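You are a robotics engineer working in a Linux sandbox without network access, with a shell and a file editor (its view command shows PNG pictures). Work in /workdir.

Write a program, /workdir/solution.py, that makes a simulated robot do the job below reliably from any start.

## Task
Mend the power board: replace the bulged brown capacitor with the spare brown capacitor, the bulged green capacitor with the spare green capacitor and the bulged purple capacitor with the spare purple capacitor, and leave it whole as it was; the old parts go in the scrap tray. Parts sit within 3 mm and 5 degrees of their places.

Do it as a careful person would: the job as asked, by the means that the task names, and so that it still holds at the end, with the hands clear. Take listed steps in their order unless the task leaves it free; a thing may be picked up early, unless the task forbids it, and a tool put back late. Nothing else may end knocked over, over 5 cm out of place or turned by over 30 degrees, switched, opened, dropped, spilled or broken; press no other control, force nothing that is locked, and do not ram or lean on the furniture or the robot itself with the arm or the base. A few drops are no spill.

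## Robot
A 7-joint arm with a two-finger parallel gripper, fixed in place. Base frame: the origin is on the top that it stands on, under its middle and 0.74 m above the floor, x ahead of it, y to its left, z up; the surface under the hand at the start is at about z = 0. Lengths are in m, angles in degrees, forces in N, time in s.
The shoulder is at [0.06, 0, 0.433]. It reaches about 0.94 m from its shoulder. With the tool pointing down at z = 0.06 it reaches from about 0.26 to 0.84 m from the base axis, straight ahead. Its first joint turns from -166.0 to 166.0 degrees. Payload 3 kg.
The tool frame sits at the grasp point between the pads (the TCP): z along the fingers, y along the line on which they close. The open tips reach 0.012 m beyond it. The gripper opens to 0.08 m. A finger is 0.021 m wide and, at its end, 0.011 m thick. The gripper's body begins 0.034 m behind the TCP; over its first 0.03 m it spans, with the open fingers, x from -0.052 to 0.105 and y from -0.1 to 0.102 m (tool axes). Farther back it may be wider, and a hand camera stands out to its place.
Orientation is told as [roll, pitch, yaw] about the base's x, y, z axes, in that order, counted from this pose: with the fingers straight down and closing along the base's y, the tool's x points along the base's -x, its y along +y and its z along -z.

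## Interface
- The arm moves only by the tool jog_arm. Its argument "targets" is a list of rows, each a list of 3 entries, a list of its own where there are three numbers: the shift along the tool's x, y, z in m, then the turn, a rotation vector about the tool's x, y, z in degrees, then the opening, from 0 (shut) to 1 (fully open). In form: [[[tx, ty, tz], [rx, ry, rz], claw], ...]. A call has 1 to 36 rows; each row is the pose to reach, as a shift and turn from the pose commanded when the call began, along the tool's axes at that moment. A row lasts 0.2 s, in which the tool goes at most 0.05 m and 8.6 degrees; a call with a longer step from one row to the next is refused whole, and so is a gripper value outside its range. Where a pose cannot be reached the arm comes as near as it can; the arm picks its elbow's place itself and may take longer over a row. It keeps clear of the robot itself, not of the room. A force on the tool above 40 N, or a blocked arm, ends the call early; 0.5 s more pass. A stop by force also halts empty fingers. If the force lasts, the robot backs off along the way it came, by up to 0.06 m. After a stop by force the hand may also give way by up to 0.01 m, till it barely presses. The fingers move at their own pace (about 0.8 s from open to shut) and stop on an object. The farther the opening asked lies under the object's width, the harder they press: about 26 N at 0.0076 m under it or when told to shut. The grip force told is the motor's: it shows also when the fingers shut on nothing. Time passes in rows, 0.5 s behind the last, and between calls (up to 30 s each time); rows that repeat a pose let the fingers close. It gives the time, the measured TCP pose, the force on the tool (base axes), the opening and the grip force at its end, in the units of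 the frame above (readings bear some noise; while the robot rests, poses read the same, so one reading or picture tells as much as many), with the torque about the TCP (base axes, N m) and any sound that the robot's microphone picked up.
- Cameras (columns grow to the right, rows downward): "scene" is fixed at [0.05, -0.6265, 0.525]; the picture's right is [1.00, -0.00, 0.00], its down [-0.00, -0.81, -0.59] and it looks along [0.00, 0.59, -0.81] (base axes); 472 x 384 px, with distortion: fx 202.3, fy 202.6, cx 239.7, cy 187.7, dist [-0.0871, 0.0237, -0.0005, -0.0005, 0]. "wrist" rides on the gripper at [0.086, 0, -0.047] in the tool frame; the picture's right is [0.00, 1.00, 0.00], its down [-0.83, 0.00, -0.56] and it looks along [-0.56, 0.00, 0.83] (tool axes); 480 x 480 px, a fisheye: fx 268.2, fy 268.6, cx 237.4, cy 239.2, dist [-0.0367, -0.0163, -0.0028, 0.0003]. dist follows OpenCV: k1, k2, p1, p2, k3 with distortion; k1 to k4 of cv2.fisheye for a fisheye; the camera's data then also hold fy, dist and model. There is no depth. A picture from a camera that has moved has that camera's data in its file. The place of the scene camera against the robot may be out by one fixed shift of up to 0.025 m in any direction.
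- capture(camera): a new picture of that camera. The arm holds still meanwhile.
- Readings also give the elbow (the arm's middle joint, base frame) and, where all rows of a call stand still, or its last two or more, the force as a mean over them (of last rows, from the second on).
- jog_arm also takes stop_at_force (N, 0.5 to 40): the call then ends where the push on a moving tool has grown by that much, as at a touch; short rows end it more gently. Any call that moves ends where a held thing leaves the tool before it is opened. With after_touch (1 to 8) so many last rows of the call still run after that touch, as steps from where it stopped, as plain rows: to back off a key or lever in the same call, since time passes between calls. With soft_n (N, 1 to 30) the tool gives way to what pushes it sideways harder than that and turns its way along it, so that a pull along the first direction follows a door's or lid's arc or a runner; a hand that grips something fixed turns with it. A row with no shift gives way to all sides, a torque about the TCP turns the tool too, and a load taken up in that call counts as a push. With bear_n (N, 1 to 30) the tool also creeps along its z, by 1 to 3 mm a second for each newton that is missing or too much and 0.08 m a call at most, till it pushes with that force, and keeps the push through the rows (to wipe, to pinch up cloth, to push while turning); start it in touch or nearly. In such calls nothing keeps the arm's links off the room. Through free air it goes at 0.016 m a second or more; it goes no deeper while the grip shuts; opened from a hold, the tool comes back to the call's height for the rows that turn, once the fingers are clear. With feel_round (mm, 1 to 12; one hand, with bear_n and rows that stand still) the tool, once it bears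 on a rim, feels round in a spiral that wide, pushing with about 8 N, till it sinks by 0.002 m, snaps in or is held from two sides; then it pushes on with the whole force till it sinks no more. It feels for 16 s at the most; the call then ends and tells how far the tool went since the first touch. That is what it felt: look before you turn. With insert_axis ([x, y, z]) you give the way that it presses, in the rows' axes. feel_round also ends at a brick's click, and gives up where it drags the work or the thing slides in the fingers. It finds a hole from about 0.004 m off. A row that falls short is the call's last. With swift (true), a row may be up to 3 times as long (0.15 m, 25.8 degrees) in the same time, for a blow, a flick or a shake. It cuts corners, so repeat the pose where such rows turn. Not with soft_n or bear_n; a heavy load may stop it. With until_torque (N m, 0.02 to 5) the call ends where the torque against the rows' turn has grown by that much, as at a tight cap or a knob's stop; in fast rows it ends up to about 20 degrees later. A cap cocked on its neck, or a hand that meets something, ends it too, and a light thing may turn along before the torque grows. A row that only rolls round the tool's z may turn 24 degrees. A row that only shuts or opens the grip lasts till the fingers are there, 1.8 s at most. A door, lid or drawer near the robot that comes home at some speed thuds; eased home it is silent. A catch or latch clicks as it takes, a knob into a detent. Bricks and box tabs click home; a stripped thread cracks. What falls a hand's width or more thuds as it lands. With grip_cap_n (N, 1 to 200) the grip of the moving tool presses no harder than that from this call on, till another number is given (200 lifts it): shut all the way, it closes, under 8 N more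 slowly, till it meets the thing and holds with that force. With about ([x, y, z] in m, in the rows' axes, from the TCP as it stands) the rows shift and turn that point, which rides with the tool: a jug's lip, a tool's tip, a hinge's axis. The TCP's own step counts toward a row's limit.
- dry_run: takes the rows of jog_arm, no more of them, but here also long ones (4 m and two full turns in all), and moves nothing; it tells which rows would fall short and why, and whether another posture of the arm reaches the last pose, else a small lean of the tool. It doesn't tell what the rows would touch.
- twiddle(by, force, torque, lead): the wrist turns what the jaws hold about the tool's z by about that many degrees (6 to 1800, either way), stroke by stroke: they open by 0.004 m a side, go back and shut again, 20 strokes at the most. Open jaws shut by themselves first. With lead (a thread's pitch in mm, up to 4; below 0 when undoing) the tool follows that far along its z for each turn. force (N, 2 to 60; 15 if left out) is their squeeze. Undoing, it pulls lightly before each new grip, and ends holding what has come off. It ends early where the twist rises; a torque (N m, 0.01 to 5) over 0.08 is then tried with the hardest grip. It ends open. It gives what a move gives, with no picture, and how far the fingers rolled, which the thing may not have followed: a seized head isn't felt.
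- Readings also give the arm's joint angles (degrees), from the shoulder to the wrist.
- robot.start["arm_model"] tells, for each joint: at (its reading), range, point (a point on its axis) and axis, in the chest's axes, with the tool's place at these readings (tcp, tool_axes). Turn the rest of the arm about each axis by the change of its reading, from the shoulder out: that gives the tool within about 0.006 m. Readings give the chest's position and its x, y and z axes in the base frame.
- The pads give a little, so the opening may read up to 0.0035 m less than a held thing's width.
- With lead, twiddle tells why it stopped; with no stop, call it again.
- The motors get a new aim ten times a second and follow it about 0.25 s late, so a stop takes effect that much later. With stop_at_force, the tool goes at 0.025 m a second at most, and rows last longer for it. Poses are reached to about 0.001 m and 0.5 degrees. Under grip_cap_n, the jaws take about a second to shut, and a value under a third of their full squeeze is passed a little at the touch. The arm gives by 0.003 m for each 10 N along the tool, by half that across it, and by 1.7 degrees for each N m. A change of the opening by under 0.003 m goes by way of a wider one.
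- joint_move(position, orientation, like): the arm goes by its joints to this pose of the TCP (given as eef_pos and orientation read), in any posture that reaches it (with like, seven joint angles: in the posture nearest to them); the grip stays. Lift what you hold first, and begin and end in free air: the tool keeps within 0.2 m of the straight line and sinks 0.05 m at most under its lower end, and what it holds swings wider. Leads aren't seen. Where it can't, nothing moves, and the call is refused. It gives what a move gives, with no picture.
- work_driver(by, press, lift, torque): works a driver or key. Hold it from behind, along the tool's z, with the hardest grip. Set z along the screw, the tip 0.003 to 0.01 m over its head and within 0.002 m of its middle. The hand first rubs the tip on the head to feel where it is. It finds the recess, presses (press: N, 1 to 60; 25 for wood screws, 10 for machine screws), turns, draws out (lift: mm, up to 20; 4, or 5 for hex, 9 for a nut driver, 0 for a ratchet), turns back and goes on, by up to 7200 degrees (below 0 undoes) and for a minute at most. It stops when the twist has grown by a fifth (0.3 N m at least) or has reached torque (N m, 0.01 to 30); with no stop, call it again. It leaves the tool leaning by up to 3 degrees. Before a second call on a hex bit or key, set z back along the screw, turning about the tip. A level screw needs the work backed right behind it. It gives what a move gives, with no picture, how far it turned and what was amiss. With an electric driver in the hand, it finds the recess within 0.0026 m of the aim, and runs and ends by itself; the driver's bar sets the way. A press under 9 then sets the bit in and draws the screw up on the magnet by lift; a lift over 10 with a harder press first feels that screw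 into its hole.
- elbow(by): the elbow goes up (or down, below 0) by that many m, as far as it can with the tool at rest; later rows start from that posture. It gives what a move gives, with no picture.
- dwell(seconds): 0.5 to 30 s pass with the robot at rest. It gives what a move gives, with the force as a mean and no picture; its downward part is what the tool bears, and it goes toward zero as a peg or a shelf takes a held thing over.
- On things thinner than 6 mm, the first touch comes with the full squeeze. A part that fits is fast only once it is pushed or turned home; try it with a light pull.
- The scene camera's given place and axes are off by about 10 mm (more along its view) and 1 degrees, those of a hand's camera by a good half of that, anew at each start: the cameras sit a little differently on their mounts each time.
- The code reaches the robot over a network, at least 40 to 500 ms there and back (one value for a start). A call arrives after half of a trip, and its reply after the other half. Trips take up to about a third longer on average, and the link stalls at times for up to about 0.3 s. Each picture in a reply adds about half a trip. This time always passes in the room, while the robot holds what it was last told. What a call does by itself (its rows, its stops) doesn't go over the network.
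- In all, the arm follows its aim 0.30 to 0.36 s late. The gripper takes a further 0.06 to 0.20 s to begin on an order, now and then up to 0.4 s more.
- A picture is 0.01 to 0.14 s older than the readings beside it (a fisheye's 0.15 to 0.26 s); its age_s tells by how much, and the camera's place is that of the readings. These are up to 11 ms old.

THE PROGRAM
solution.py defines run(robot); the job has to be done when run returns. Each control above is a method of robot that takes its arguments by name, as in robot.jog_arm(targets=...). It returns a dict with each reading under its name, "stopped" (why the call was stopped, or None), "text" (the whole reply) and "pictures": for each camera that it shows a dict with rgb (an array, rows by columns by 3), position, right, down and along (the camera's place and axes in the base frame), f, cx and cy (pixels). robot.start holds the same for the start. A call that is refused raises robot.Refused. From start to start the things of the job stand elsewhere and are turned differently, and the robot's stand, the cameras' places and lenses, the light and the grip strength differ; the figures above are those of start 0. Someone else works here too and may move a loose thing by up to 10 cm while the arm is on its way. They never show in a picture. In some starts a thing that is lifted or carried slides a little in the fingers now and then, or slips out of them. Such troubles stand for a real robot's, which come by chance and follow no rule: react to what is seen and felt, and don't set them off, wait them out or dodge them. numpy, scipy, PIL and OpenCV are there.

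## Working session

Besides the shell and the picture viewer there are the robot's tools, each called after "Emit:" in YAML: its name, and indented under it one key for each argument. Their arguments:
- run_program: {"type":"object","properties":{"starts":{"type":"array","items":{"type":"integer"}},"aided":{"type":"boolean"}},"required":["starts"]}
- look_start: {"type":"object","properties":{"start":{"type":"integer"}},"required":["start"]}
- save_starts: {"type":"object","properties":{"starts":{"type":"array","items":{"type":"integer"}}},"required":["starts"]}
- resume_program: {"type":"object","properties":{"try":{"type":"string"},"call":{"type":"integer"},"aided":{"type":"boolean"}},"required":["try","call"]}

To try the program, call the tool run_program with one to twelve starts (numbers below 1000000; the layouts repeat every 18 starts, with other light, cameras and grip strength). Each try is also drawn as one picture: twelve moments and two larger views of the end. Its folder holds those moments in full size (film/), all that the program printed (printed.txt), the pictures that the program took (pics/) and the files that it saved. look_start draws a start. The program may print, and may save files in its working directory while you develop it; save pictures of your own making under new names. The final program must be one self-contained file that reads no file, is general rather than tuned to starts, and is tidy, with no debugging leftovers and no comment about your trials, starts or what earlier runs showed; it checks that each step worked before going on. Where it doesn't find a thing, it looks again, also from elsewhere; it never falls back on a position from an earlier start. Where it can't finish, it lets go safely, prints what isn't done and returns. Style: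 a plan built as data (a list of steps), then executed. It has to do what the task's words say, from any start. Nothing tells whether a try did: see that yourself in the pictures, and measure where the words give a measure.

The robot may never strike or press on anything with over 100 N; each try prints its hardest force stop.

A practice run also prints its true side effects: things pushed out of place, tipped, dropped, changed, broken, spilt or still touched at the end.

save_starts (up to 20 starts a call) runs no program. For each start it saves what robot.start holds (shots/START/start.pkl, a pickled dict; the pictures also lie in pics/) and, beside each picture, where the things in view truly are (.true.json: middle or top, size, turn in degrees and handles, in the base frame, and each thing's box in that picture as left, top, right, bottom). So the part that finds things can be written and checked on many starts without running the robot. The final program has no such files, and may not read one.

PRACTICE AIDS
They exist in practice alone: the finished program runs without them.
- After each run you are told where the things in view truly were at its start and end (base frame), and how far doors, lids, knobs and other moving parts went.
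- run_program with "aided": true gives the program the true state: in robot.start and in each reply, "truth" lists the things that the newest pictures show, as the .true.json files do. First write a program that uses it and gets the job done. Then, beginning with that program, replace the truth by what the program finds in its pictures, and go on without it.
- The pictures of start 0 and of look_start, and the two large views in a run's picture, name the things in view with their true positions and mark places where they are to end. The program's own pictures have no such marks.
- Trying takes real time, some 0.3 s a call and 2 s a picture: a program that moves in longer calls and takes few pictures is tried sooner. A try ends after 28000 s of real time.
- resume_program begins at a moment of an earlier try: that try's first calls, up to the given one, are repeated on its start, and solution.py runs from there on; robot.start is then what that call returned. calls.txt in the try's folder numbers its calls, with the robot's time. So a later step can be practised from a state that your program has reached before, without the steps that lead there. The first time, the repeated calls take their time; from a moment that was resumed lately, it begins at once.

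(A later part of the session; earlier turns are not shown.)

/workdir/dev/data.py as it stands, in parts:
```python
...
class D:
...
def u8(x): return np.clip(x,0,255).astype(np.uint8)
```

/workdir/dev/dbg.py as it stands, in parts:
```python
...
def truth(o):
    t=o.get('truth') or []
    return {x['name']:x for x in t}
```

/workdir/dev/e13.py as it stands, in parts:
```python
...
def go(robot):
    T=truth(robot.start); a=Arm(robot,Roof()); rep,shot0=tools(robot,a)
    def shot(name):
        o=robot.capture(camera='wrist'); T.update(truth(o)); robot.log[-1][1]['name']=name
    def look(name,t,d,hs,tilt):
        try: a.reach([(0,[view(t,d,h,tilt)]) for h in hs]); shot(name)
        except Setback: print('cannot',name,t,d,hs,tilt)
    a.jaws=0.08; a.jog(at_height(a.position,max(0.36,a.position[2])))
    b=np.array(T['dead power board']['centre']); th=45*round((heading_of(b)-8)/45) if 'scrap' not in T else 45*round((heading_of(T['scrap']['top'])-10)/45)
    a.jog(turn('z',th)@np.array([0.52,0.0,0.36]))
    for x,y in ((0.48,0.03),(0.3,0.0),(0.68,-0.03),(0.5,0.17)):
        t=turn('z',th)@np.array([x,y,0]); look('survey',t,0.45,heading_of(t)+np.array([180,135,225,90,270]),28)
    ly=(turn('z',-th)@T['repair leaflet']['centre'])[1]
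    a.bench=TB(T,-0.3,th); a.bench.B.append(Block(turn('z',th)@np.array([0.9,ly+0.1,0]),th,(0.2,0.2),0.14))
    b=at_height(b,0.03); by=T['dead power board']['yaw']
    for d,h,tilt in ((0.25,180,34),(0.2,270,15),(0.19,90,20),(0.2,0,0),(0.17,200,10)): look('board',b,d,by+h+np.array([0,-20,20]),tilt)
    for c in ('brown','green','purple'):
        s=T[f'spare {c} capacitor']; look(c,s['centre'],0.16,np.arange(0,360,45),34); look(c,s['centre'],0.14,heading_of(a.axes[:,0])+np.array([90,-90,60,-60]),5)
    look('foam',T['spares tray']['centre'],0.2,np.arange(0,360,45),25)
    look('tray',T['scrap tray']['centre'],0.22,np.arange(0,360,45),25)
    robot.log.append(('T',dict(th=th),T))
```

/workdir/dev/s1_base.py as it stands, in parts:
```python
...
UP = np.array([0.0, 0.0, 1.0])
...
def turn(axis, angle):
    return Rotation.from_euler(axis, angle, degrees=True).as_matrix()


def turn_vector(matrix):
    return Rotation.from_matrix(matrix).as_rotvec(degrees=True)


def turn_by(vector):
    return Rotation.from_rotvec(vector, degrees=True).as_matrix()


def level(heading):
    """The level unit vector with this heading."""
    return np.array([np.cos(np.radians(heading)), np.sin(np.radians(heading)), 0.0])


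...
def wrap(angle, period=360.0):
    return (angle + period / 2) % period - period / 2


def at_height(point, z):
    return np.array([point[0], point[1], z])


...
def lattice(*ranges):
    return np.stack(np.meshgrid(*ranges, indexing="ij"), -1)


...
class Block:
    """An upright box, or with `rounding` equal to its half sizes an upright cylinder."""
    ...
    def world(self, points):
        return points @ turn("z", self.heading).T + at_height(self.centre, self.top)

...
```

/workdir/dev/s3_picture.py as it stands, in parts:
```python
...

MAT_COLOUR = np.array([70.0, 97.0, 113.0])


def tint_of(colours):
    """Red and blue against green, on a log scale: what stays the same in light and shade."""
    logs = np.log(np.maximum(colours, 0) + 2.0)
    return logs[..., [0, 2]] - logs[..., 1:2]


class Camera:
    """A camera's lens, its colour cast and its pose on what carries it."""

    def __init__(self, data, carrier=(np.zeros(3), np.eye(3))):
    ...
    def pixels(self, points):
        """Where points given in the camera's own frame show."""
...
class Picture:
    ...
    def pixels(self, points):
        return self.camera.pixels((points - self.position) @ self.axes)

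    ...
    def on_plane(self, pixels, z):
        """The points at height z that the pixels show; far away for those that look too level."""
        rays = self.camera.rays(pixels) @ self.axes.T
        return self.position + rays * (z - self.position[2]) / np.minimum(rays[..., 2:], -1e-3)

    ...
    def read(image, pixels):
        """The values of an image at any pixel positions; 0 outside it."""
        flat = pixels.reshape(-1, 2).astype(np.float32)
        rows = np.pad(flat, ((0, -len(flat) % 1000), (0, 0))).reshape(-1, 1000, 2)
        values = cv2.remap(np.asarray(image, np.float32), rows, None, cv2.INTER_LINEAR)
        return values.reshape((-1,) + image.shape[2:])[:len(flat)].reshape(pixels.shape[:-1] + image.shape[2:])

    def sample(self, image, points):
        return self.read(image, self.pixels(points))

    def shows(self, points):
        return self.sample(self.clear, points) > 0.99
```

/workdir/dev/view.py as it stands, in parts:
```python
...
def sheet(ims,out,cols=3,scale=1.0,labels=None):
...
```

View /workdir/v/a.png

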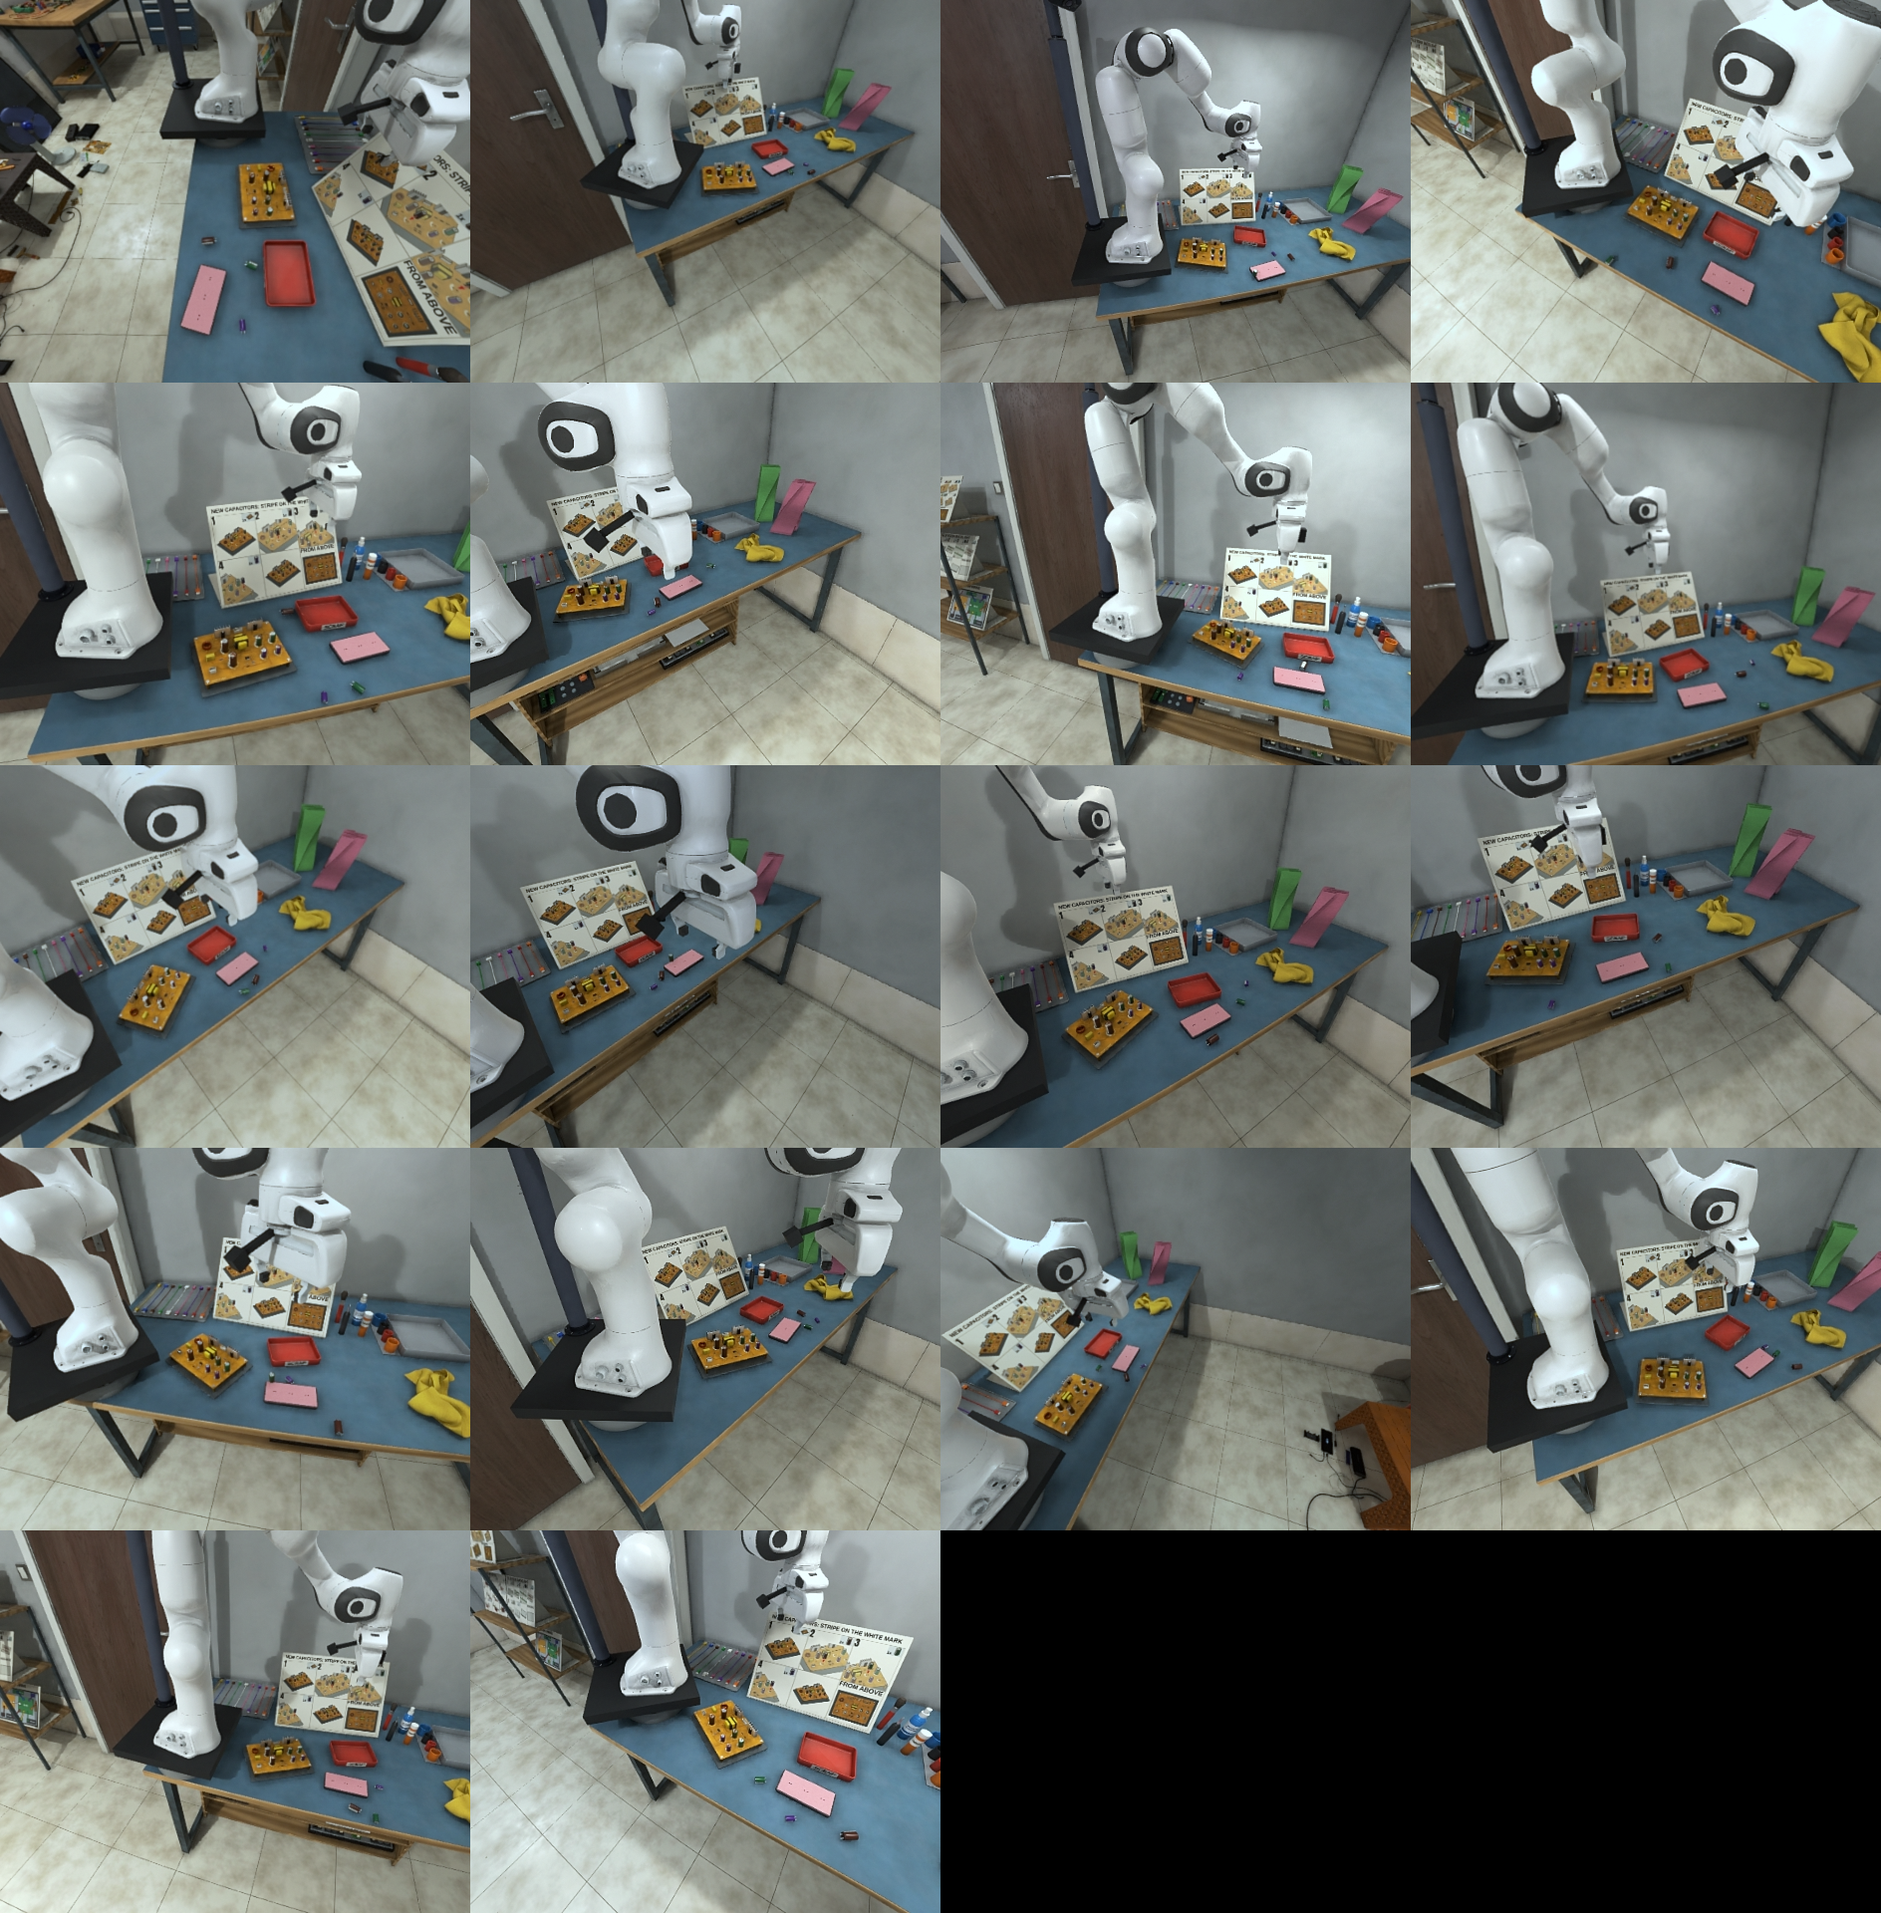

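```bash
cd /workdir/dev; cat > t.py <<'E'
from data import *
for col in ('brown','green','purple'):
  ims=[];lab=[]
  for n in range(18):
    d=D(n)
    for p in d.P.get(col,[]):
        t=p.truth.get(f'spare {col} capacitor') or d.T[f'spare {col} capacitor']; u=p.pixels(np.array(t['centre']))
        ims.append(u8(cv2.getRectSubPix(p.rgb,(100,100),tuple(u)))); lab.append(f"{n} z{t['centre'][2]} t{t['tilt']}")
    if col=='brown':
        b=d.T['dead power board']; print(n,[ (turn('z',-b['yaw'])@(np.array(d.T[f'bulged {c} capacitor']['centre'])-b['centre'])*1000).round()[:2].tolist() for c in ('brown','green','purple')],[round(wrap(d.T[f'bulged {c} capacitor']['yaw']-b['yaw'])) for c in ('brown','green','purple')])
  sheet(ims,f'../v/{col}.png',cols=8,scale=2.3,labels=lab)
E
python t.py
```

```text
0 [[-29.0, -36.0], [46.0, 2.0], [81.0, -36.0]] [0, 0, 0]
1 [[-30.0, -36.0], [46.0, 2.0], [80.0, -37.0]] [0, 0, 0]
2 [[-30.0, -37.0], [47.0, 2.0], [80.0, -36.0]] [0, 0, 0]
3 [[-30.0, -36.0], [47.0, 2.0], [80.0, -35.0]] [0, 0, 0]
4 [[-30.0, -35.0], [46.0, 2.0], [80.0, -36.0]] [0, 0, 0]
5 [[-30.0, -36.0], [46.0, 2.0], [80.0, -35.0]] [0, 0, 0]
6 [[-30.0, -36.0], [45.0, 2.0], [80.0, -36.0]] [0, 0, 0]
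7 [[-31.0, -36.0], [46.0, 2.0], [80.0, -36.0]] [0, 0, 0]
8 [[-30.0, -35.0], [47.0, 1.0], [80.0, -37.0]] [0, 0, 0]
9 [[-30.0, -36.0], [46.0, 1.0], [80.0, -37.0]] [0, 0, 0]
10 [[-30.0, -35.0], [46.0, 2.0], [80.0, -37.0]] [0, 0, 0]
11 [[-30.0, -36.0], [46.0, 3.0], [80.0, -35.0]] [0, 0, 0]
12 [[-30.0, -36.0], [46.0, 3.0], [80.0, -36.0]] [0, 0, 0]
13 [[-30.0, -36.0], [46.0, 3.0], [80.0, -35.0]] [0, 0, 0]
14 [[-30.0, -36.0], [46.0, 1.0], [80.0, -36.0]] [0, 0, 0]
15 [[-31.0, -36.0], [46.0, 1.0], [80.0, -37.0]] [0, 0, 0]
16 [[-30.0, -37.0], [46.0, 2.0], [80.0, -35.0]] [0, 0, 0]
17 [[-30.0, -36.0], [45.0, 2.0], [80.0, -36.0]] [0, 0, 0]
```

View /workdir/v/green.png

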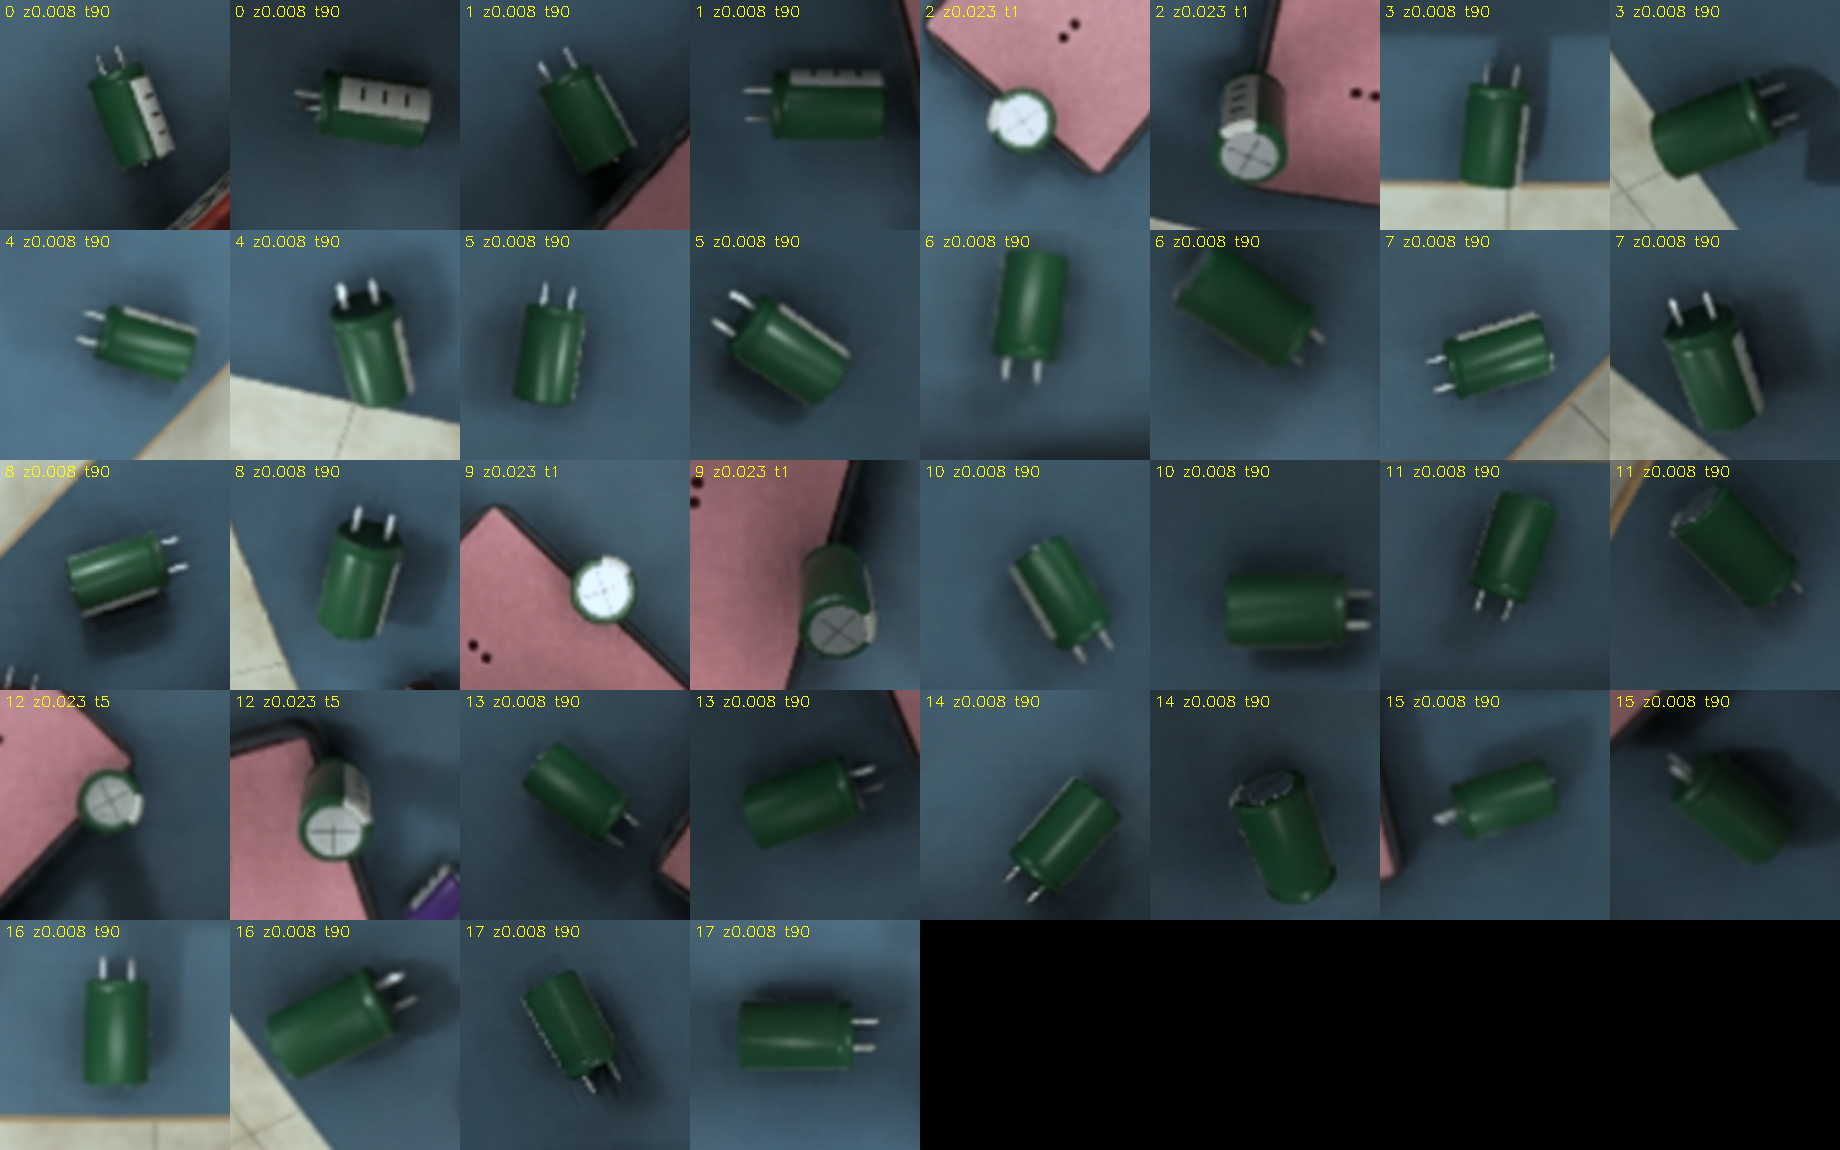

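View /workdir/v/purple.png

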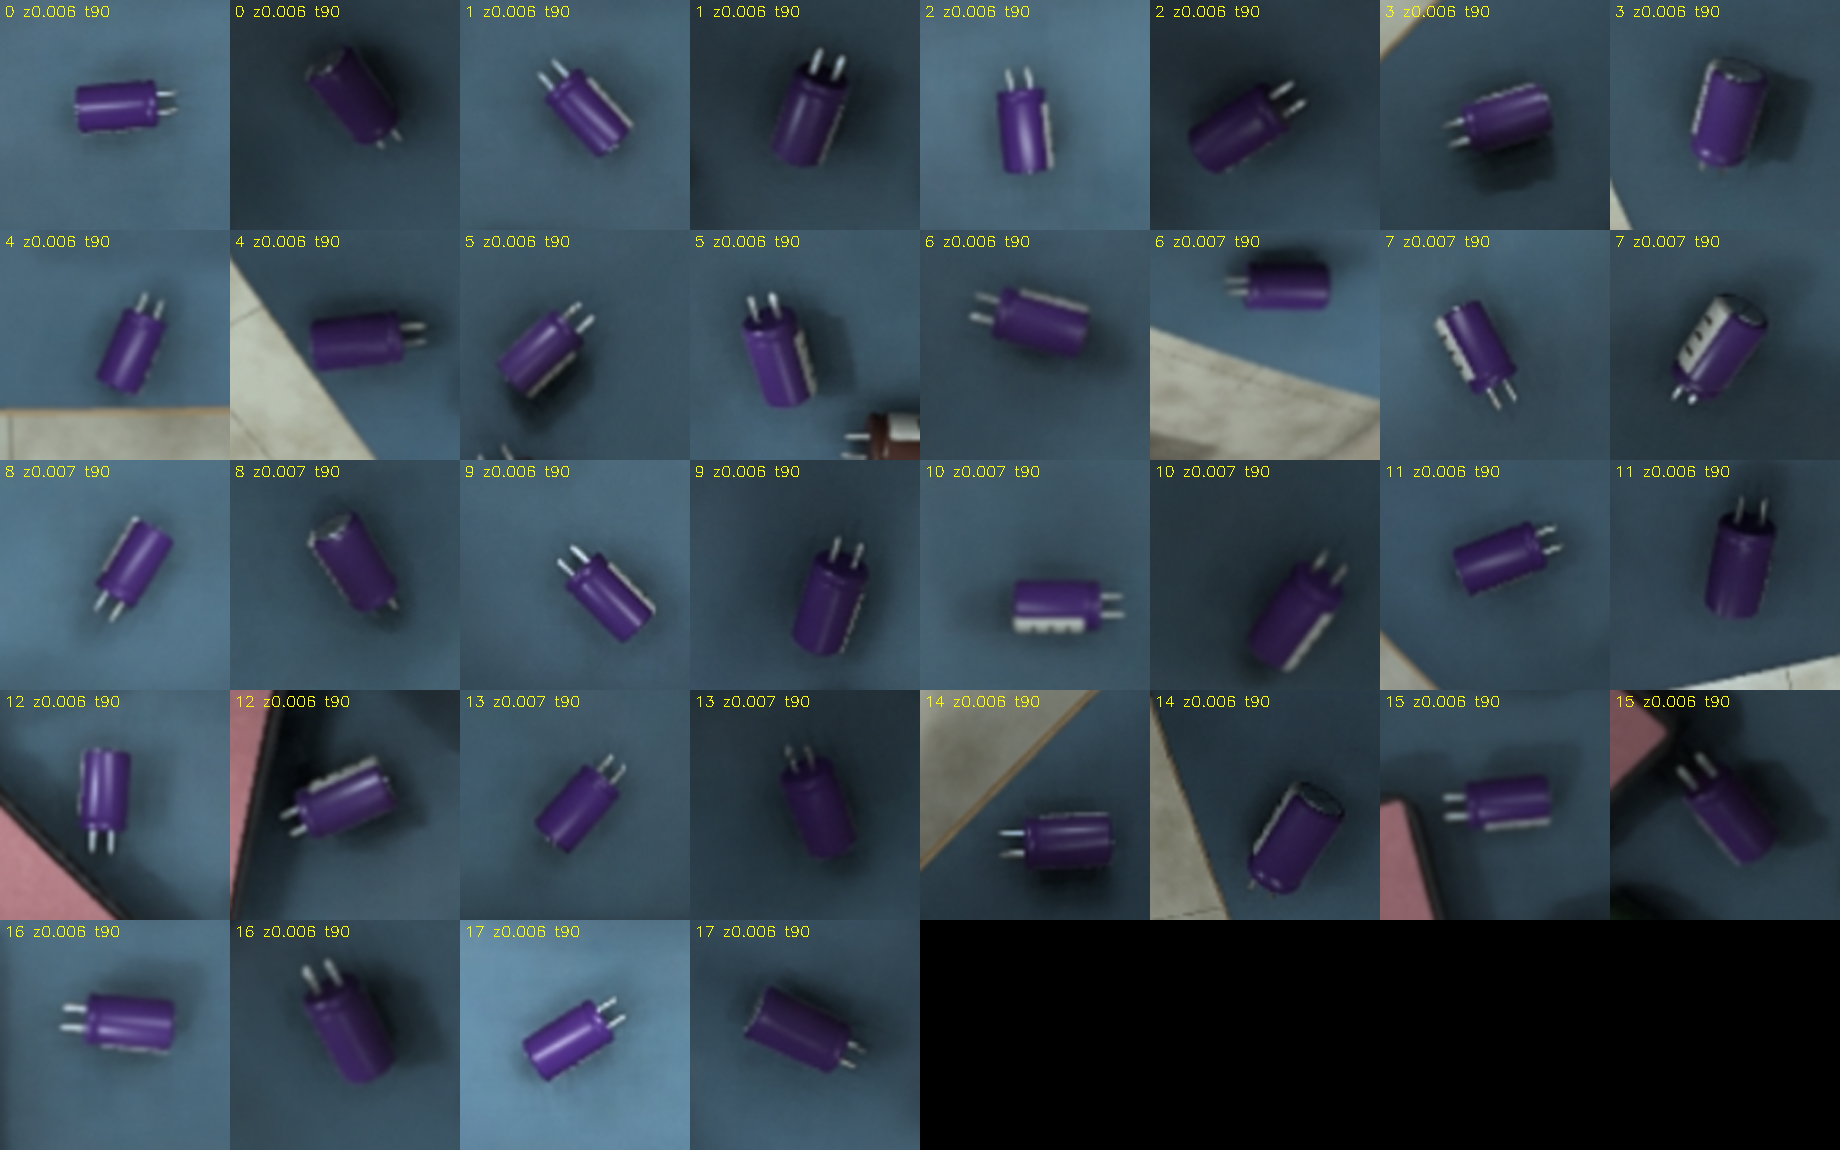

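View /workdir/v/brown.png

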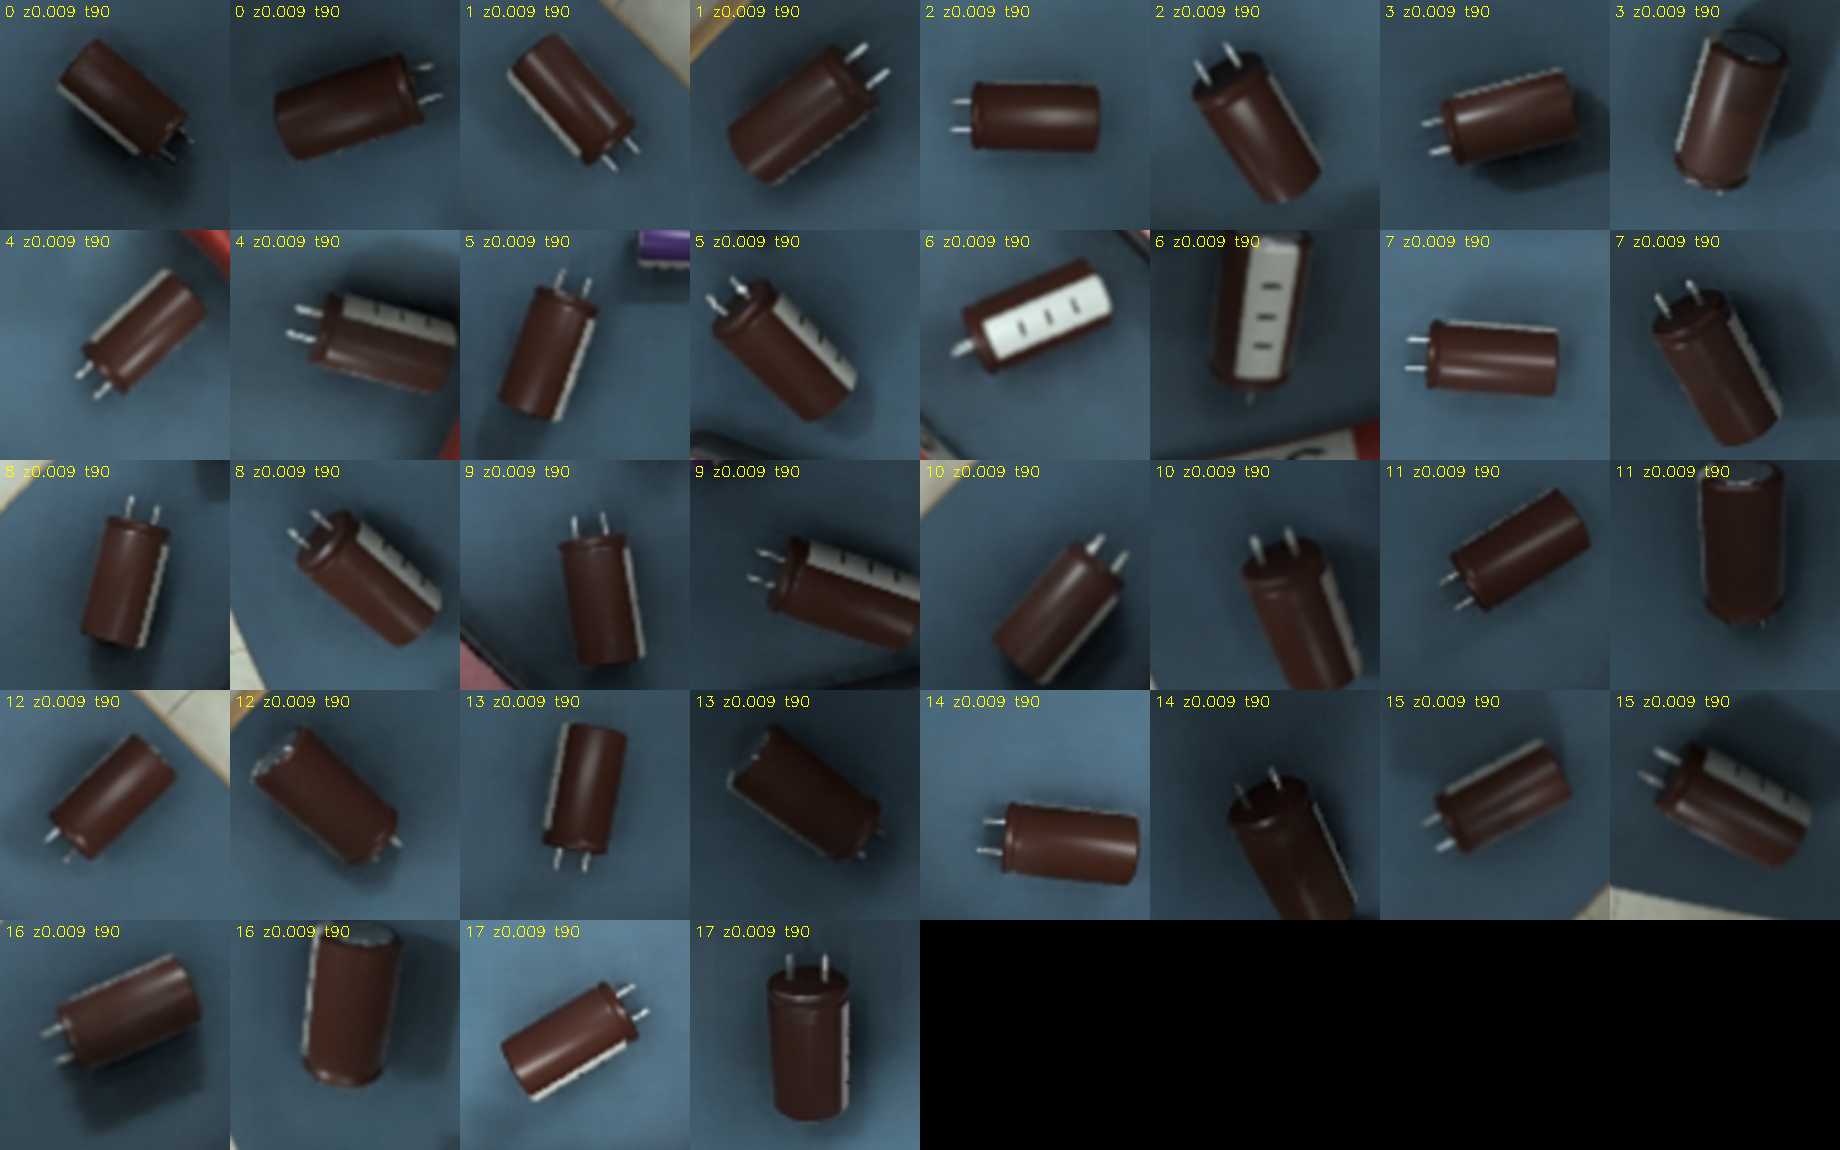

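```bash
cd /workdir/dev; python - <<'E'
s=open('s3_picture.py').read()
s=s.replace('''MAT_COLOUR = np.array([70.0, 97.0, 113.0])
''','''MAT_COLOUR = np.array([70.0, 97.0, 113.0])
SHADES = {  # the ranges of the red tint, of the blue tint and of brightness
    "mat": ((-0.45, -0.18), (0.04, 0.28), (12, 400)),
    "board": ((0.1, 0.75), (-4.0, -0.48), (30, 400)),
    "foam": ((0.2, 0.52), (-0.06, 0.2), (70, 400)),
    "tray": ((0.55, 4.0), (-0.45, 0.2), (25, 400)),
    "paper": ((-0.12, 0.12), (-0.25, 0.06), (60, 400)),
    "brown": ((0.06, 0.62), (-0.35, 0.07), (8, 135)),
    "green": ((-2.0, -0.2), (-1.0, -0.1), (10, 400)),
    "purple": ((0.0, 1.0), (0.35, 2.0), (12, 400)),
}
''')
s=s.replace('''    def shows(self, points):
        return self.sample(self.clear, points) > 0.99
''','''    def shows(self, points):
        return self.sample(self.clear, points) > 0.99

    def mask(self, shade):
        values = np.dstack([self.tint, self.light])
        low, high = np.array(SHADES[shade]).T
        return ((values > low) & (values < high)).all(-1) & self.clear
''')
open('s3_picture.py','w').write(s)
E
cat > s4_find.py <<'E'
# --------------------------------------------------------------------------- finding the large things

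@dataclass(frozen=True)
class Slab:
    """A thing with a level, oblong top.  Its rim shows best in the given mix of red, green and blue."""
    shade: str
    half: tuple
    top: float
    mix: tuple


BOARD = Slab("board", (0.0998, 0.0698), 0.0298, (1, 0, -1))
FOAM = Slab("foam", (0.065, 0.03), 0.013, (1, 0, 0))
TRAY = Slab("tray", (0.075, 0.055), 0.028, (1, -1, 0))
MAT = Slab("mat", (0.9, 0.33), 0.0, (-1, 0, 1))
LEAFLET_HALF, LEAFLET_HEIGHT = (0.21, 0.097), 0.265
CELL = 0.003


def plan_view(pictures, shade, points):
    """For each point, how many pictures show it in that shade, and how many show it at all."""
    matching, showing = np.zeros((2,) + points.shape[:-1])
    for picture in pictures:
        pixels = picture.pixels(points)
        matching += picture.read(picture.mask(shade), pixels)
        showing += picture.read(picture.clear, pixels)
    return matching, showing


def rim_of(block, sides=((0, 1), (0, -1), (1, 1), (1, -1)), count=30):
    """Points along the sides (axis, sign) of a block's top, and the directions that lead out there."""
    outward = np.repeat([np.eye(3)[axis] * sign for axis, sign in sides], count, axis=0)
    along = np.cross(UP, outward) * np.tile(np.linspace(-0.9, 0.9, count), len(sides))[:, None]
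    return block.world((outward + along) * [*block.half, 0]), outward @ turn("z", block.heading).T


def rim_hits(picture, slab, points, outward, reach):
    """Search across the expected rim for the true one: its pixels, their normals, and which were found."""
    pixels = picture.pixels(points)
    normals = (picture.pixels(points + 1e-3 * np.cross(UP, outward)) - pixels)[:, ::-1] * [1, -1]
    normals *= np.sign((normals * (picture.pixels(points + 1e-3 * outward) - pixels)).sum(1))[:, None]
    normals /= np.linalg.norm(normals, axis=1, keepdims=True) + 1e-12
    steps = np.arange(-reach - 2, reach + 2.01, 0.25)
    lines = pixels[:, None] + normals[:, None] * steps[:, None]

    def beside(image, shift):
        return picture.read(image, lines + shift * normals[:, None])

    contrast, inside = picture.rgb @ np.array(slab.mix, np.float32), picture.mask(slab.shade)
    fall = beside(contrast, -1) - beside(contrast, 1)
    fitting = (beside(inside, -3) > 0.5) & (beside(inside, 3.5) < 0.5) & (beside(picture.clear, 5) > 0.99)
    best = np.argmax(fall * fitting * (np.abs(steps) <= reach), axis=1)[:, None]
    peak = np.take_along_axis(fall * fitting, best, 1)
    weight = np.maximum(fall - peak / 2, 0) * (np.abs(steps - steps[best]) <= 2) + 1e-9
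    return pixels + normals * np.average(steps * np.ones_like(weight), 1, weight)[:, None], normals, peak[:, 0] > 10


def fit_rim(pictures, slab, block, reaches=(8, 3), calibrate=False, **rim):
    """Shift and turn a block onto the rim in the pictures, and with `calibrate` the camera on the hand too.

    Returns the block and, for each side, how many points of the rim agree with it."""
    camera = pictures[0].camera
    offset, axes = camera.offset, camera.axes

    def placed(change):
        if calibrate:
            camera.offset, camera.axes = offset + change[4:7] / 1000, axes @ turn_by(change[7:] / 4)
        return replace(block, centre=block.centre[:2] + change[:2] / 1000, heading=block.heading + change[2] / 2)

    def misses(change):
        points = rim_of(placed(change), **rim)[0]
        return np.array([(((picture.pixels(points) - pixels) * normals).sum(1) + change[3]) * found
                         for picture, (pixels, normals, found) in zip(pictures, hits)])

    change = np.zeros(10 if calibrate else 4)
    restraint = np.array([0.02, 0.02, 0.02, 1.5] + [0.03] * 6)[:len(change)]
    for reach in reaches:
        hits = [rim_hits(picture, slab, *rim_of(placed(change), **rim), reach) for picture in pictures]
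        change = least_squares(lambda x: np.append(misses(x), x * restraint), change,
                               loss="soft_l1" if reach > 3 else "cauchy", f_scale=max(reach / 8, 0.3)).x
    agree = (np.abs(misses(change)) < 1) & np.array([found for _, _, found in hits])
    return placed(change), agree.sum(0).reshape(-1, rim.get("count", 30)).sum(1)


def find_slab(pictures, slab):
    """The slab as a block, from the picture that shows it whole and best; None if none does."""
    found = []
    for picture in pictures:
        mask = cv2.morphologyEx(picture.mask(slab.shade).astype(np.uint8), cv2.MORPH_CLOSE, np.ones((3, 3)))
        mask = cv2.morphologyEx(mask, cv2.MORPH_OPEN, np.ones((3, 3)))
        for contour in cv2.findContours(mask, cv2.RETR_EXTERNAL, cv2.CHAIN_APPROX_NONE)[0]:
            outline = picture.on_plane(contour[:, 0].astype(float), slab.top)[:, :2].astype(np.float32)
            centre, size, heading = cv2.minAreaRect(outline)
            misfit = np.abs(np.sort(size)[::-1] / 2 / slab.half - 1).max()
            if misfit < 0.2 and cv2.contourArea(outline) > 0.7 * size[0] * size[1]:
                block = Block(np.array(centre), heading + 90 * (size[0] < size[1]), slab.half, slab.top)
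                points, outward = rim_of(block)
                around = at_floor(points + 0.035 * outward)
                if picture.sample(picture.mask("mat"), around).mean() > 0.3:
                    block, agree = fit_rim([picture], slab, block)
                    found.append((agree.sum() - 200 * misfit, block))
    return max(found, key=lambda entry: entry[0])[1] if found else None


def at_floor(points):
    return points * [1, 1, 0]


def find_table(pictures):
    """The table as a block whose -y side is the front edge: the longest straight border of the mat."""
    span = np.arange(-1.2, 1.2, 2 * CELL)
    points = lattice(span, span, [0.0])[:, :, 0]
    matching, showing = plan_view(pictures, "mat", points)
    parts, count = ndimage.label(ndimage.binary_opening(matching > 0.5, iterations=3))
    if not count:
        return None
    sizes = np.bincount(parts.ravel())[1:]
    mat = np.isin(parts, 1 + np.flatnonzero(sizes > 0.15 * sizes.max()))
    border = points[mat & ndimage.binary_dilation(~mat & (showing > 0.5)) & ndimage.binary_erosion(showing > 0.5)]
    lines = []
    for heading in np.arange(0, 360, 0.5):
        depth = border @ level(heading + 90)
        edge = np.percentile(depth, 2)
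        lines.append(((np.abs(depth - edge - 0.004) < 0.008).sum() * (abs(edge) < 0.4), heading, edge))
    _, heading, edge = max(lines)
    along = np.sign((points[mat] @ level(heading)).mean()) * (MAT.half[0] - 0.2)
    return Block(level(heading) * along + level(heading + 90) * (edge + MAT.half[1]), heading, MAT.half, 0.0)


def table_cells(table):
    return table.world(lattice(*(np.arange(-half, half, CELL) for half in table.half), [0.0])[:, :, 0])


def find_leaflet(pictures, table):
    """The leaflet's footprint, from the long line on which its paper meets the mat."""
    cells = table_cells(table)
    (mat, showing), (paper, _) = plan_view(pictures, "mat", cells), plan_view(pictures, "paper", cells)
    contrast = ((paper - mat) / np.maximum(showing, 1)).astype(np.float32)
    window = lattice(*[np.arange(-75, 76) * CELL] * 2)
    best = (0.3, None)
    for twist in np.arange(-30, 30.1, 1.5):
        along, behind = np.moveaxis(window @ turn("z", twist)[:2, :2], -1, 0)
        kernel = np.sign(behind) * (np.abs(behind) < 0.012) * (np.abs(along) < LEAFLET_HALF[0])
        score = cv2.filter2D(contrast, -1, kernel / np.abs(kernel).sum(), borderType=cv2.BORDER_CONSTANT)
        if score.max() > best[0]:
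            heading, foot = table.heading + twist, cells[np.unravel_index(score.argmax(), score.shape)]
            best = (score.max(), Block(foot + level(heading + 90) * LEAFLET_HALF[1], heading, LEAFLET_HALF, LEAFLET_HEIGHT))
    return best[1]


E
cat > t.py <<'E'
from data import *
import time
for n in range(18):
    d=D(n); t0=time.time(); R=turn('z',-d.th)
    def edge(t): return f"h{wrap(t.heading-d.th):5.1f} e{(R@t.world(np.array([0.45-(R@at_height(t.centre,0))[0],-t.half[1],0])))[1]*1000:5.0f}"
    def err(b,k,p=180):
        if b is None: return 'NONE'
        t=d.T[k]; e=(b.centre[:2]-t['centre'][:2])*1000; return f"{e[0]:5.1f} {e[1]:5.1f} {wrap(b.heading-t['yaw'],p):5.1f}"
    t1=find_table([d.scene]); S=d.P['survey'][:3]; t2=find_table(S)
    b=find_slab(S,BOARD); o=d.cam.offset.copy(); A=d.cam.axes.copy()
    b2,ag=fit_rim(d.P['board']+S[:2],BOARD,b,(16,8,3,3),True)
    t3,ag3=fit_rim(S,MAT,t2,(8,3),sides=((1,-1),),count=120)
    print(n,edge(t1),'|',edge(t2),'|',edge(t3),ag3,'| B',err(b,'dead power board'),'|',err(b2,'dead power board'),ag,((d.cam.offset-o)*1000).round(1),turn_vector(A.T@d.cam.axes).round(1),'F',err(find_slab(S,FOAM),'spares tray'),'T',err(find_slab(S,TRAY),'scrap tray'),'L',err(find_leaflet(S,t3),'repair leaflet'),round(time.time()-t0,1))
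E
python t.py
```

```text
0 h  1.5 e -106 | h  0.0 e -102 | h  0.0 e -104 [225] | B   0.9   2.4   0.1 |   0.3  -0.5   0.1 [200 166 208 109] [ 0.7 -3.2 -5.3] [ 0.1 -0.2 -0.1] F   0.4  -0.9   0.2 T  -1.1   0.3   0.1 L   3.7  -3.8   0.5 2.6
1 h  0.5 e -247 | h  0.0 e -254 | h  0.1 e -253 [153] | B  -1.5   1.8   0.1 |   0.5  -0.4   0.0 [180 194 147 184] [-2.2 -0.5 -2. ] [ 0.4 -0.3 -0. ] F   1.3   0.5   0.4 T   0.8   0.5   0.6 L   6.0   7.0   0.6 2.2
2 h -0.5 e -177 | h  0.5 e -212 | h -0.1 e -206 [174] | B  -2.6  -2.3  -1.1 |   0.4  -0.5   0.2 [195 179 203 146] [1.4 1.3 1.7] [-0.5  0.6 -1.3] F  -0.8   1.0  -0.3 T  -1.5   0.2  -0.4 L   9.7   0.6   0.4 2.5
3 h -1.0 e -180 | h -0.5 e -202 | h -0.2 e -203 [210] | B   2.9   1.2  -0.3 |   0.3   0.3  -0.2 [189 179 204 138] [-0.1  0.2  4.9] [-0.2 -0.3 -0.3] F  -1.3   0.9   0.1 T  -1.1  -0.4   0.3 L   2.3  -1.5  -0.7 1.8
4 h -0.5 e -184 | h  0.0 e -198 | h -0.1 e -207 [189] | B   2.5   3.0  -0.2 |  -0.4   0.2  -0.4 [175 192 146 195] [ 2.4 -7.7 -6.3] [0.2 0.7 0.4] F  -1.5   0.1   0.1 T  -1.0  -0.3   0.4 L   4.2   2.1  -0.6 1.9
5 h  0.5 e -102 | h  0.0 e -108 | h  0.0 e -104 [197] | B   1.2  -5.4  -0.1 |  -0.0  -0.2   0.6 [198 175 209 132] [ 0.8  6.1 -0.9] [-0.1  0.1 -0.6] F  -1.0   0.6  -0.1 T  -1.0  -0.5   0.3 L  -1.8   2.3  -0.5 1.8
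6 h -1.0 e -107 | h  0.5 e -111 | h -0.1 e -106 [193] | B -13.8  13.7  -0.1 |  -0.3  -0.1   0.2 [194 163 207 123] [-13.2   1.6   8.7] [-0.1  0.2 -0.1] F  -1.1  -0.4   0.0 T   0.3  -0.5  -0.3 L   3.1   2.1   0.4 2.0
7 h  1.5 e -213 | h  0.5 e -209 | h -0.2 e -205 [214] | B   1.6  -1.7   0.2 |  -0.4   0.2   0.0 [195 173 207 150] [1.1 2.9 5.3] [-0.3  0.1  0.3] F   1.7   0.8   0.1 T  -0.0  -0.5  -0.5 L   8.0   2.5  -0.2 1.8
8 h  0.5 e -167 | h  1.0 e -151 | h -0.1 e -156 [180] | B  -5.2   0.8  -0.3 |   0.3   0.1  -0.4 [173 187 130 198] [ 4.4 -4.3 -2.8] [-1.1  0.4  0.1] F  -0.7   1.0  -0.3 T  -0.6  -0.4  -0.1 L   9.1   1.0  -0.6 1.9
9 h -0.5 e  -98 | h -0.5 e -108 | h -0.2 e -107 [221] | B  -3.7  10.4  -0.1 |  -0.1  -0.4  -0.1 [198 163 204 111] [ 1.1 -5.8  3.2] [ 0.4 -0.3 -0.2] F  -0.7  -1.0  -0.5 T   1.4  -0.9   0.2 L   5.2   0.9   0.3 1.9
10 h -0.5 e -205 | h  0.0 e -210 | h -0.2 e -206 [168] | B   4.1   8.7  -0.3 |   0.0   0.4  -0.5 [171 181 120 190] [ 2.  -7.7 10.5] [-0.  -0.   0.1] F  -0.5  -0.3  -0.0 T   0.6   0.5   0.1 L  -6.8   1.9  -0.7 1.9
11 h  0.0 e  -84 | h -0.5 e -107 | h -0.1 e -106 [223] | B  -2.1   8.3   0.3 |  -0.4   0.1   0.5 [199 168 210 130] [-5.9 -5.   2.4] [-0.3  0.4 -0.2] F  -0.4  -0.2   0.6 T   0.5  -1.4   0.4 L  -1.8   1.7  -1.1 1.9
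12 h -0.5 e  -43 | h  0.5 e -104 | h  0.1 e -107 [226] | B   1.7  -9.4   0.8 |   0.3   0.1   0.3 [196 174 209 136] [ 2.   1.3 -4. ] [0.1 0.4 0.6] F   0.1   0.5  -0.0 T  -1.3   0.1  -0.1 L  -0.4   7.2   0.6 1.9
13 h  0.5 e -250 | h -0.5 e -253 | h -0.1 e -252 [195] | B   3.8   2.1  -0.1 |  -0.3   0.2   0.1 [173 194 133 189] [ 1.4 -3.9 -1.8] [-0.4  0.6 -0.1] F  -0.3   0.3  -0.0 T   0.5  -0.0   0.4 L   0.3   0.4   0.9 1.9
14 h  0.5 e -203 | h  0.5 e -219 | h -0.2 e -208 [146] | B   7.7   1.9  -0.2 |   0.0   0.1  -0.4 [189 168 199 144] [ 2.2 -6.1 12.2] [0.3 0.5 0.3] F  -0.3  -0.3  -0.2 T  -0.4   0.7   0.1 L   0.2   0.7  -0.2 2.0
15 h -1.0 e -198 | h  0.5 e -200 | h -0.1 e -203 [174] | B  -1.4   0.6   0.6 |  -0.2  -0.4   0.1 [196 180 204 147] [-0.3  0.6  0.8] [-0.4 -0.1  0.3] F  -1.1   0.5  -0.1 T  -0.2  -1.0   0.2 L  11.3  -2.0   0.4 2.1
16 h -0.5 e -128 | h  0.0 e -102 | h -0.1 e -107 [188] | B  -6.6   1.1   0.2 |  -0.2  -0.4   0.3 [175 183 124 191] [-8.4 -0.5  5. ] [ 0.1  0.  -0.2] F  -0.1   0.9  -0.5 T   0.4  -0.7  -0.3 L   2.3   1.8  -0.1 2.2
17 h  0.0 e -212 | h  0.5 e -202 | h -0.0 e -205 [228] | B   2.4   0.8   0.3 |   0.4   0.4  -0.2 [193 169 210 127] [-1.3 -1.  -1. ] [ 0.6 -0.1  0.4] F  -0.7   1.0  -0.0 T  -2.0   1.4  -0.0 L  -3.0   5.4  -0.5 2.4
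```

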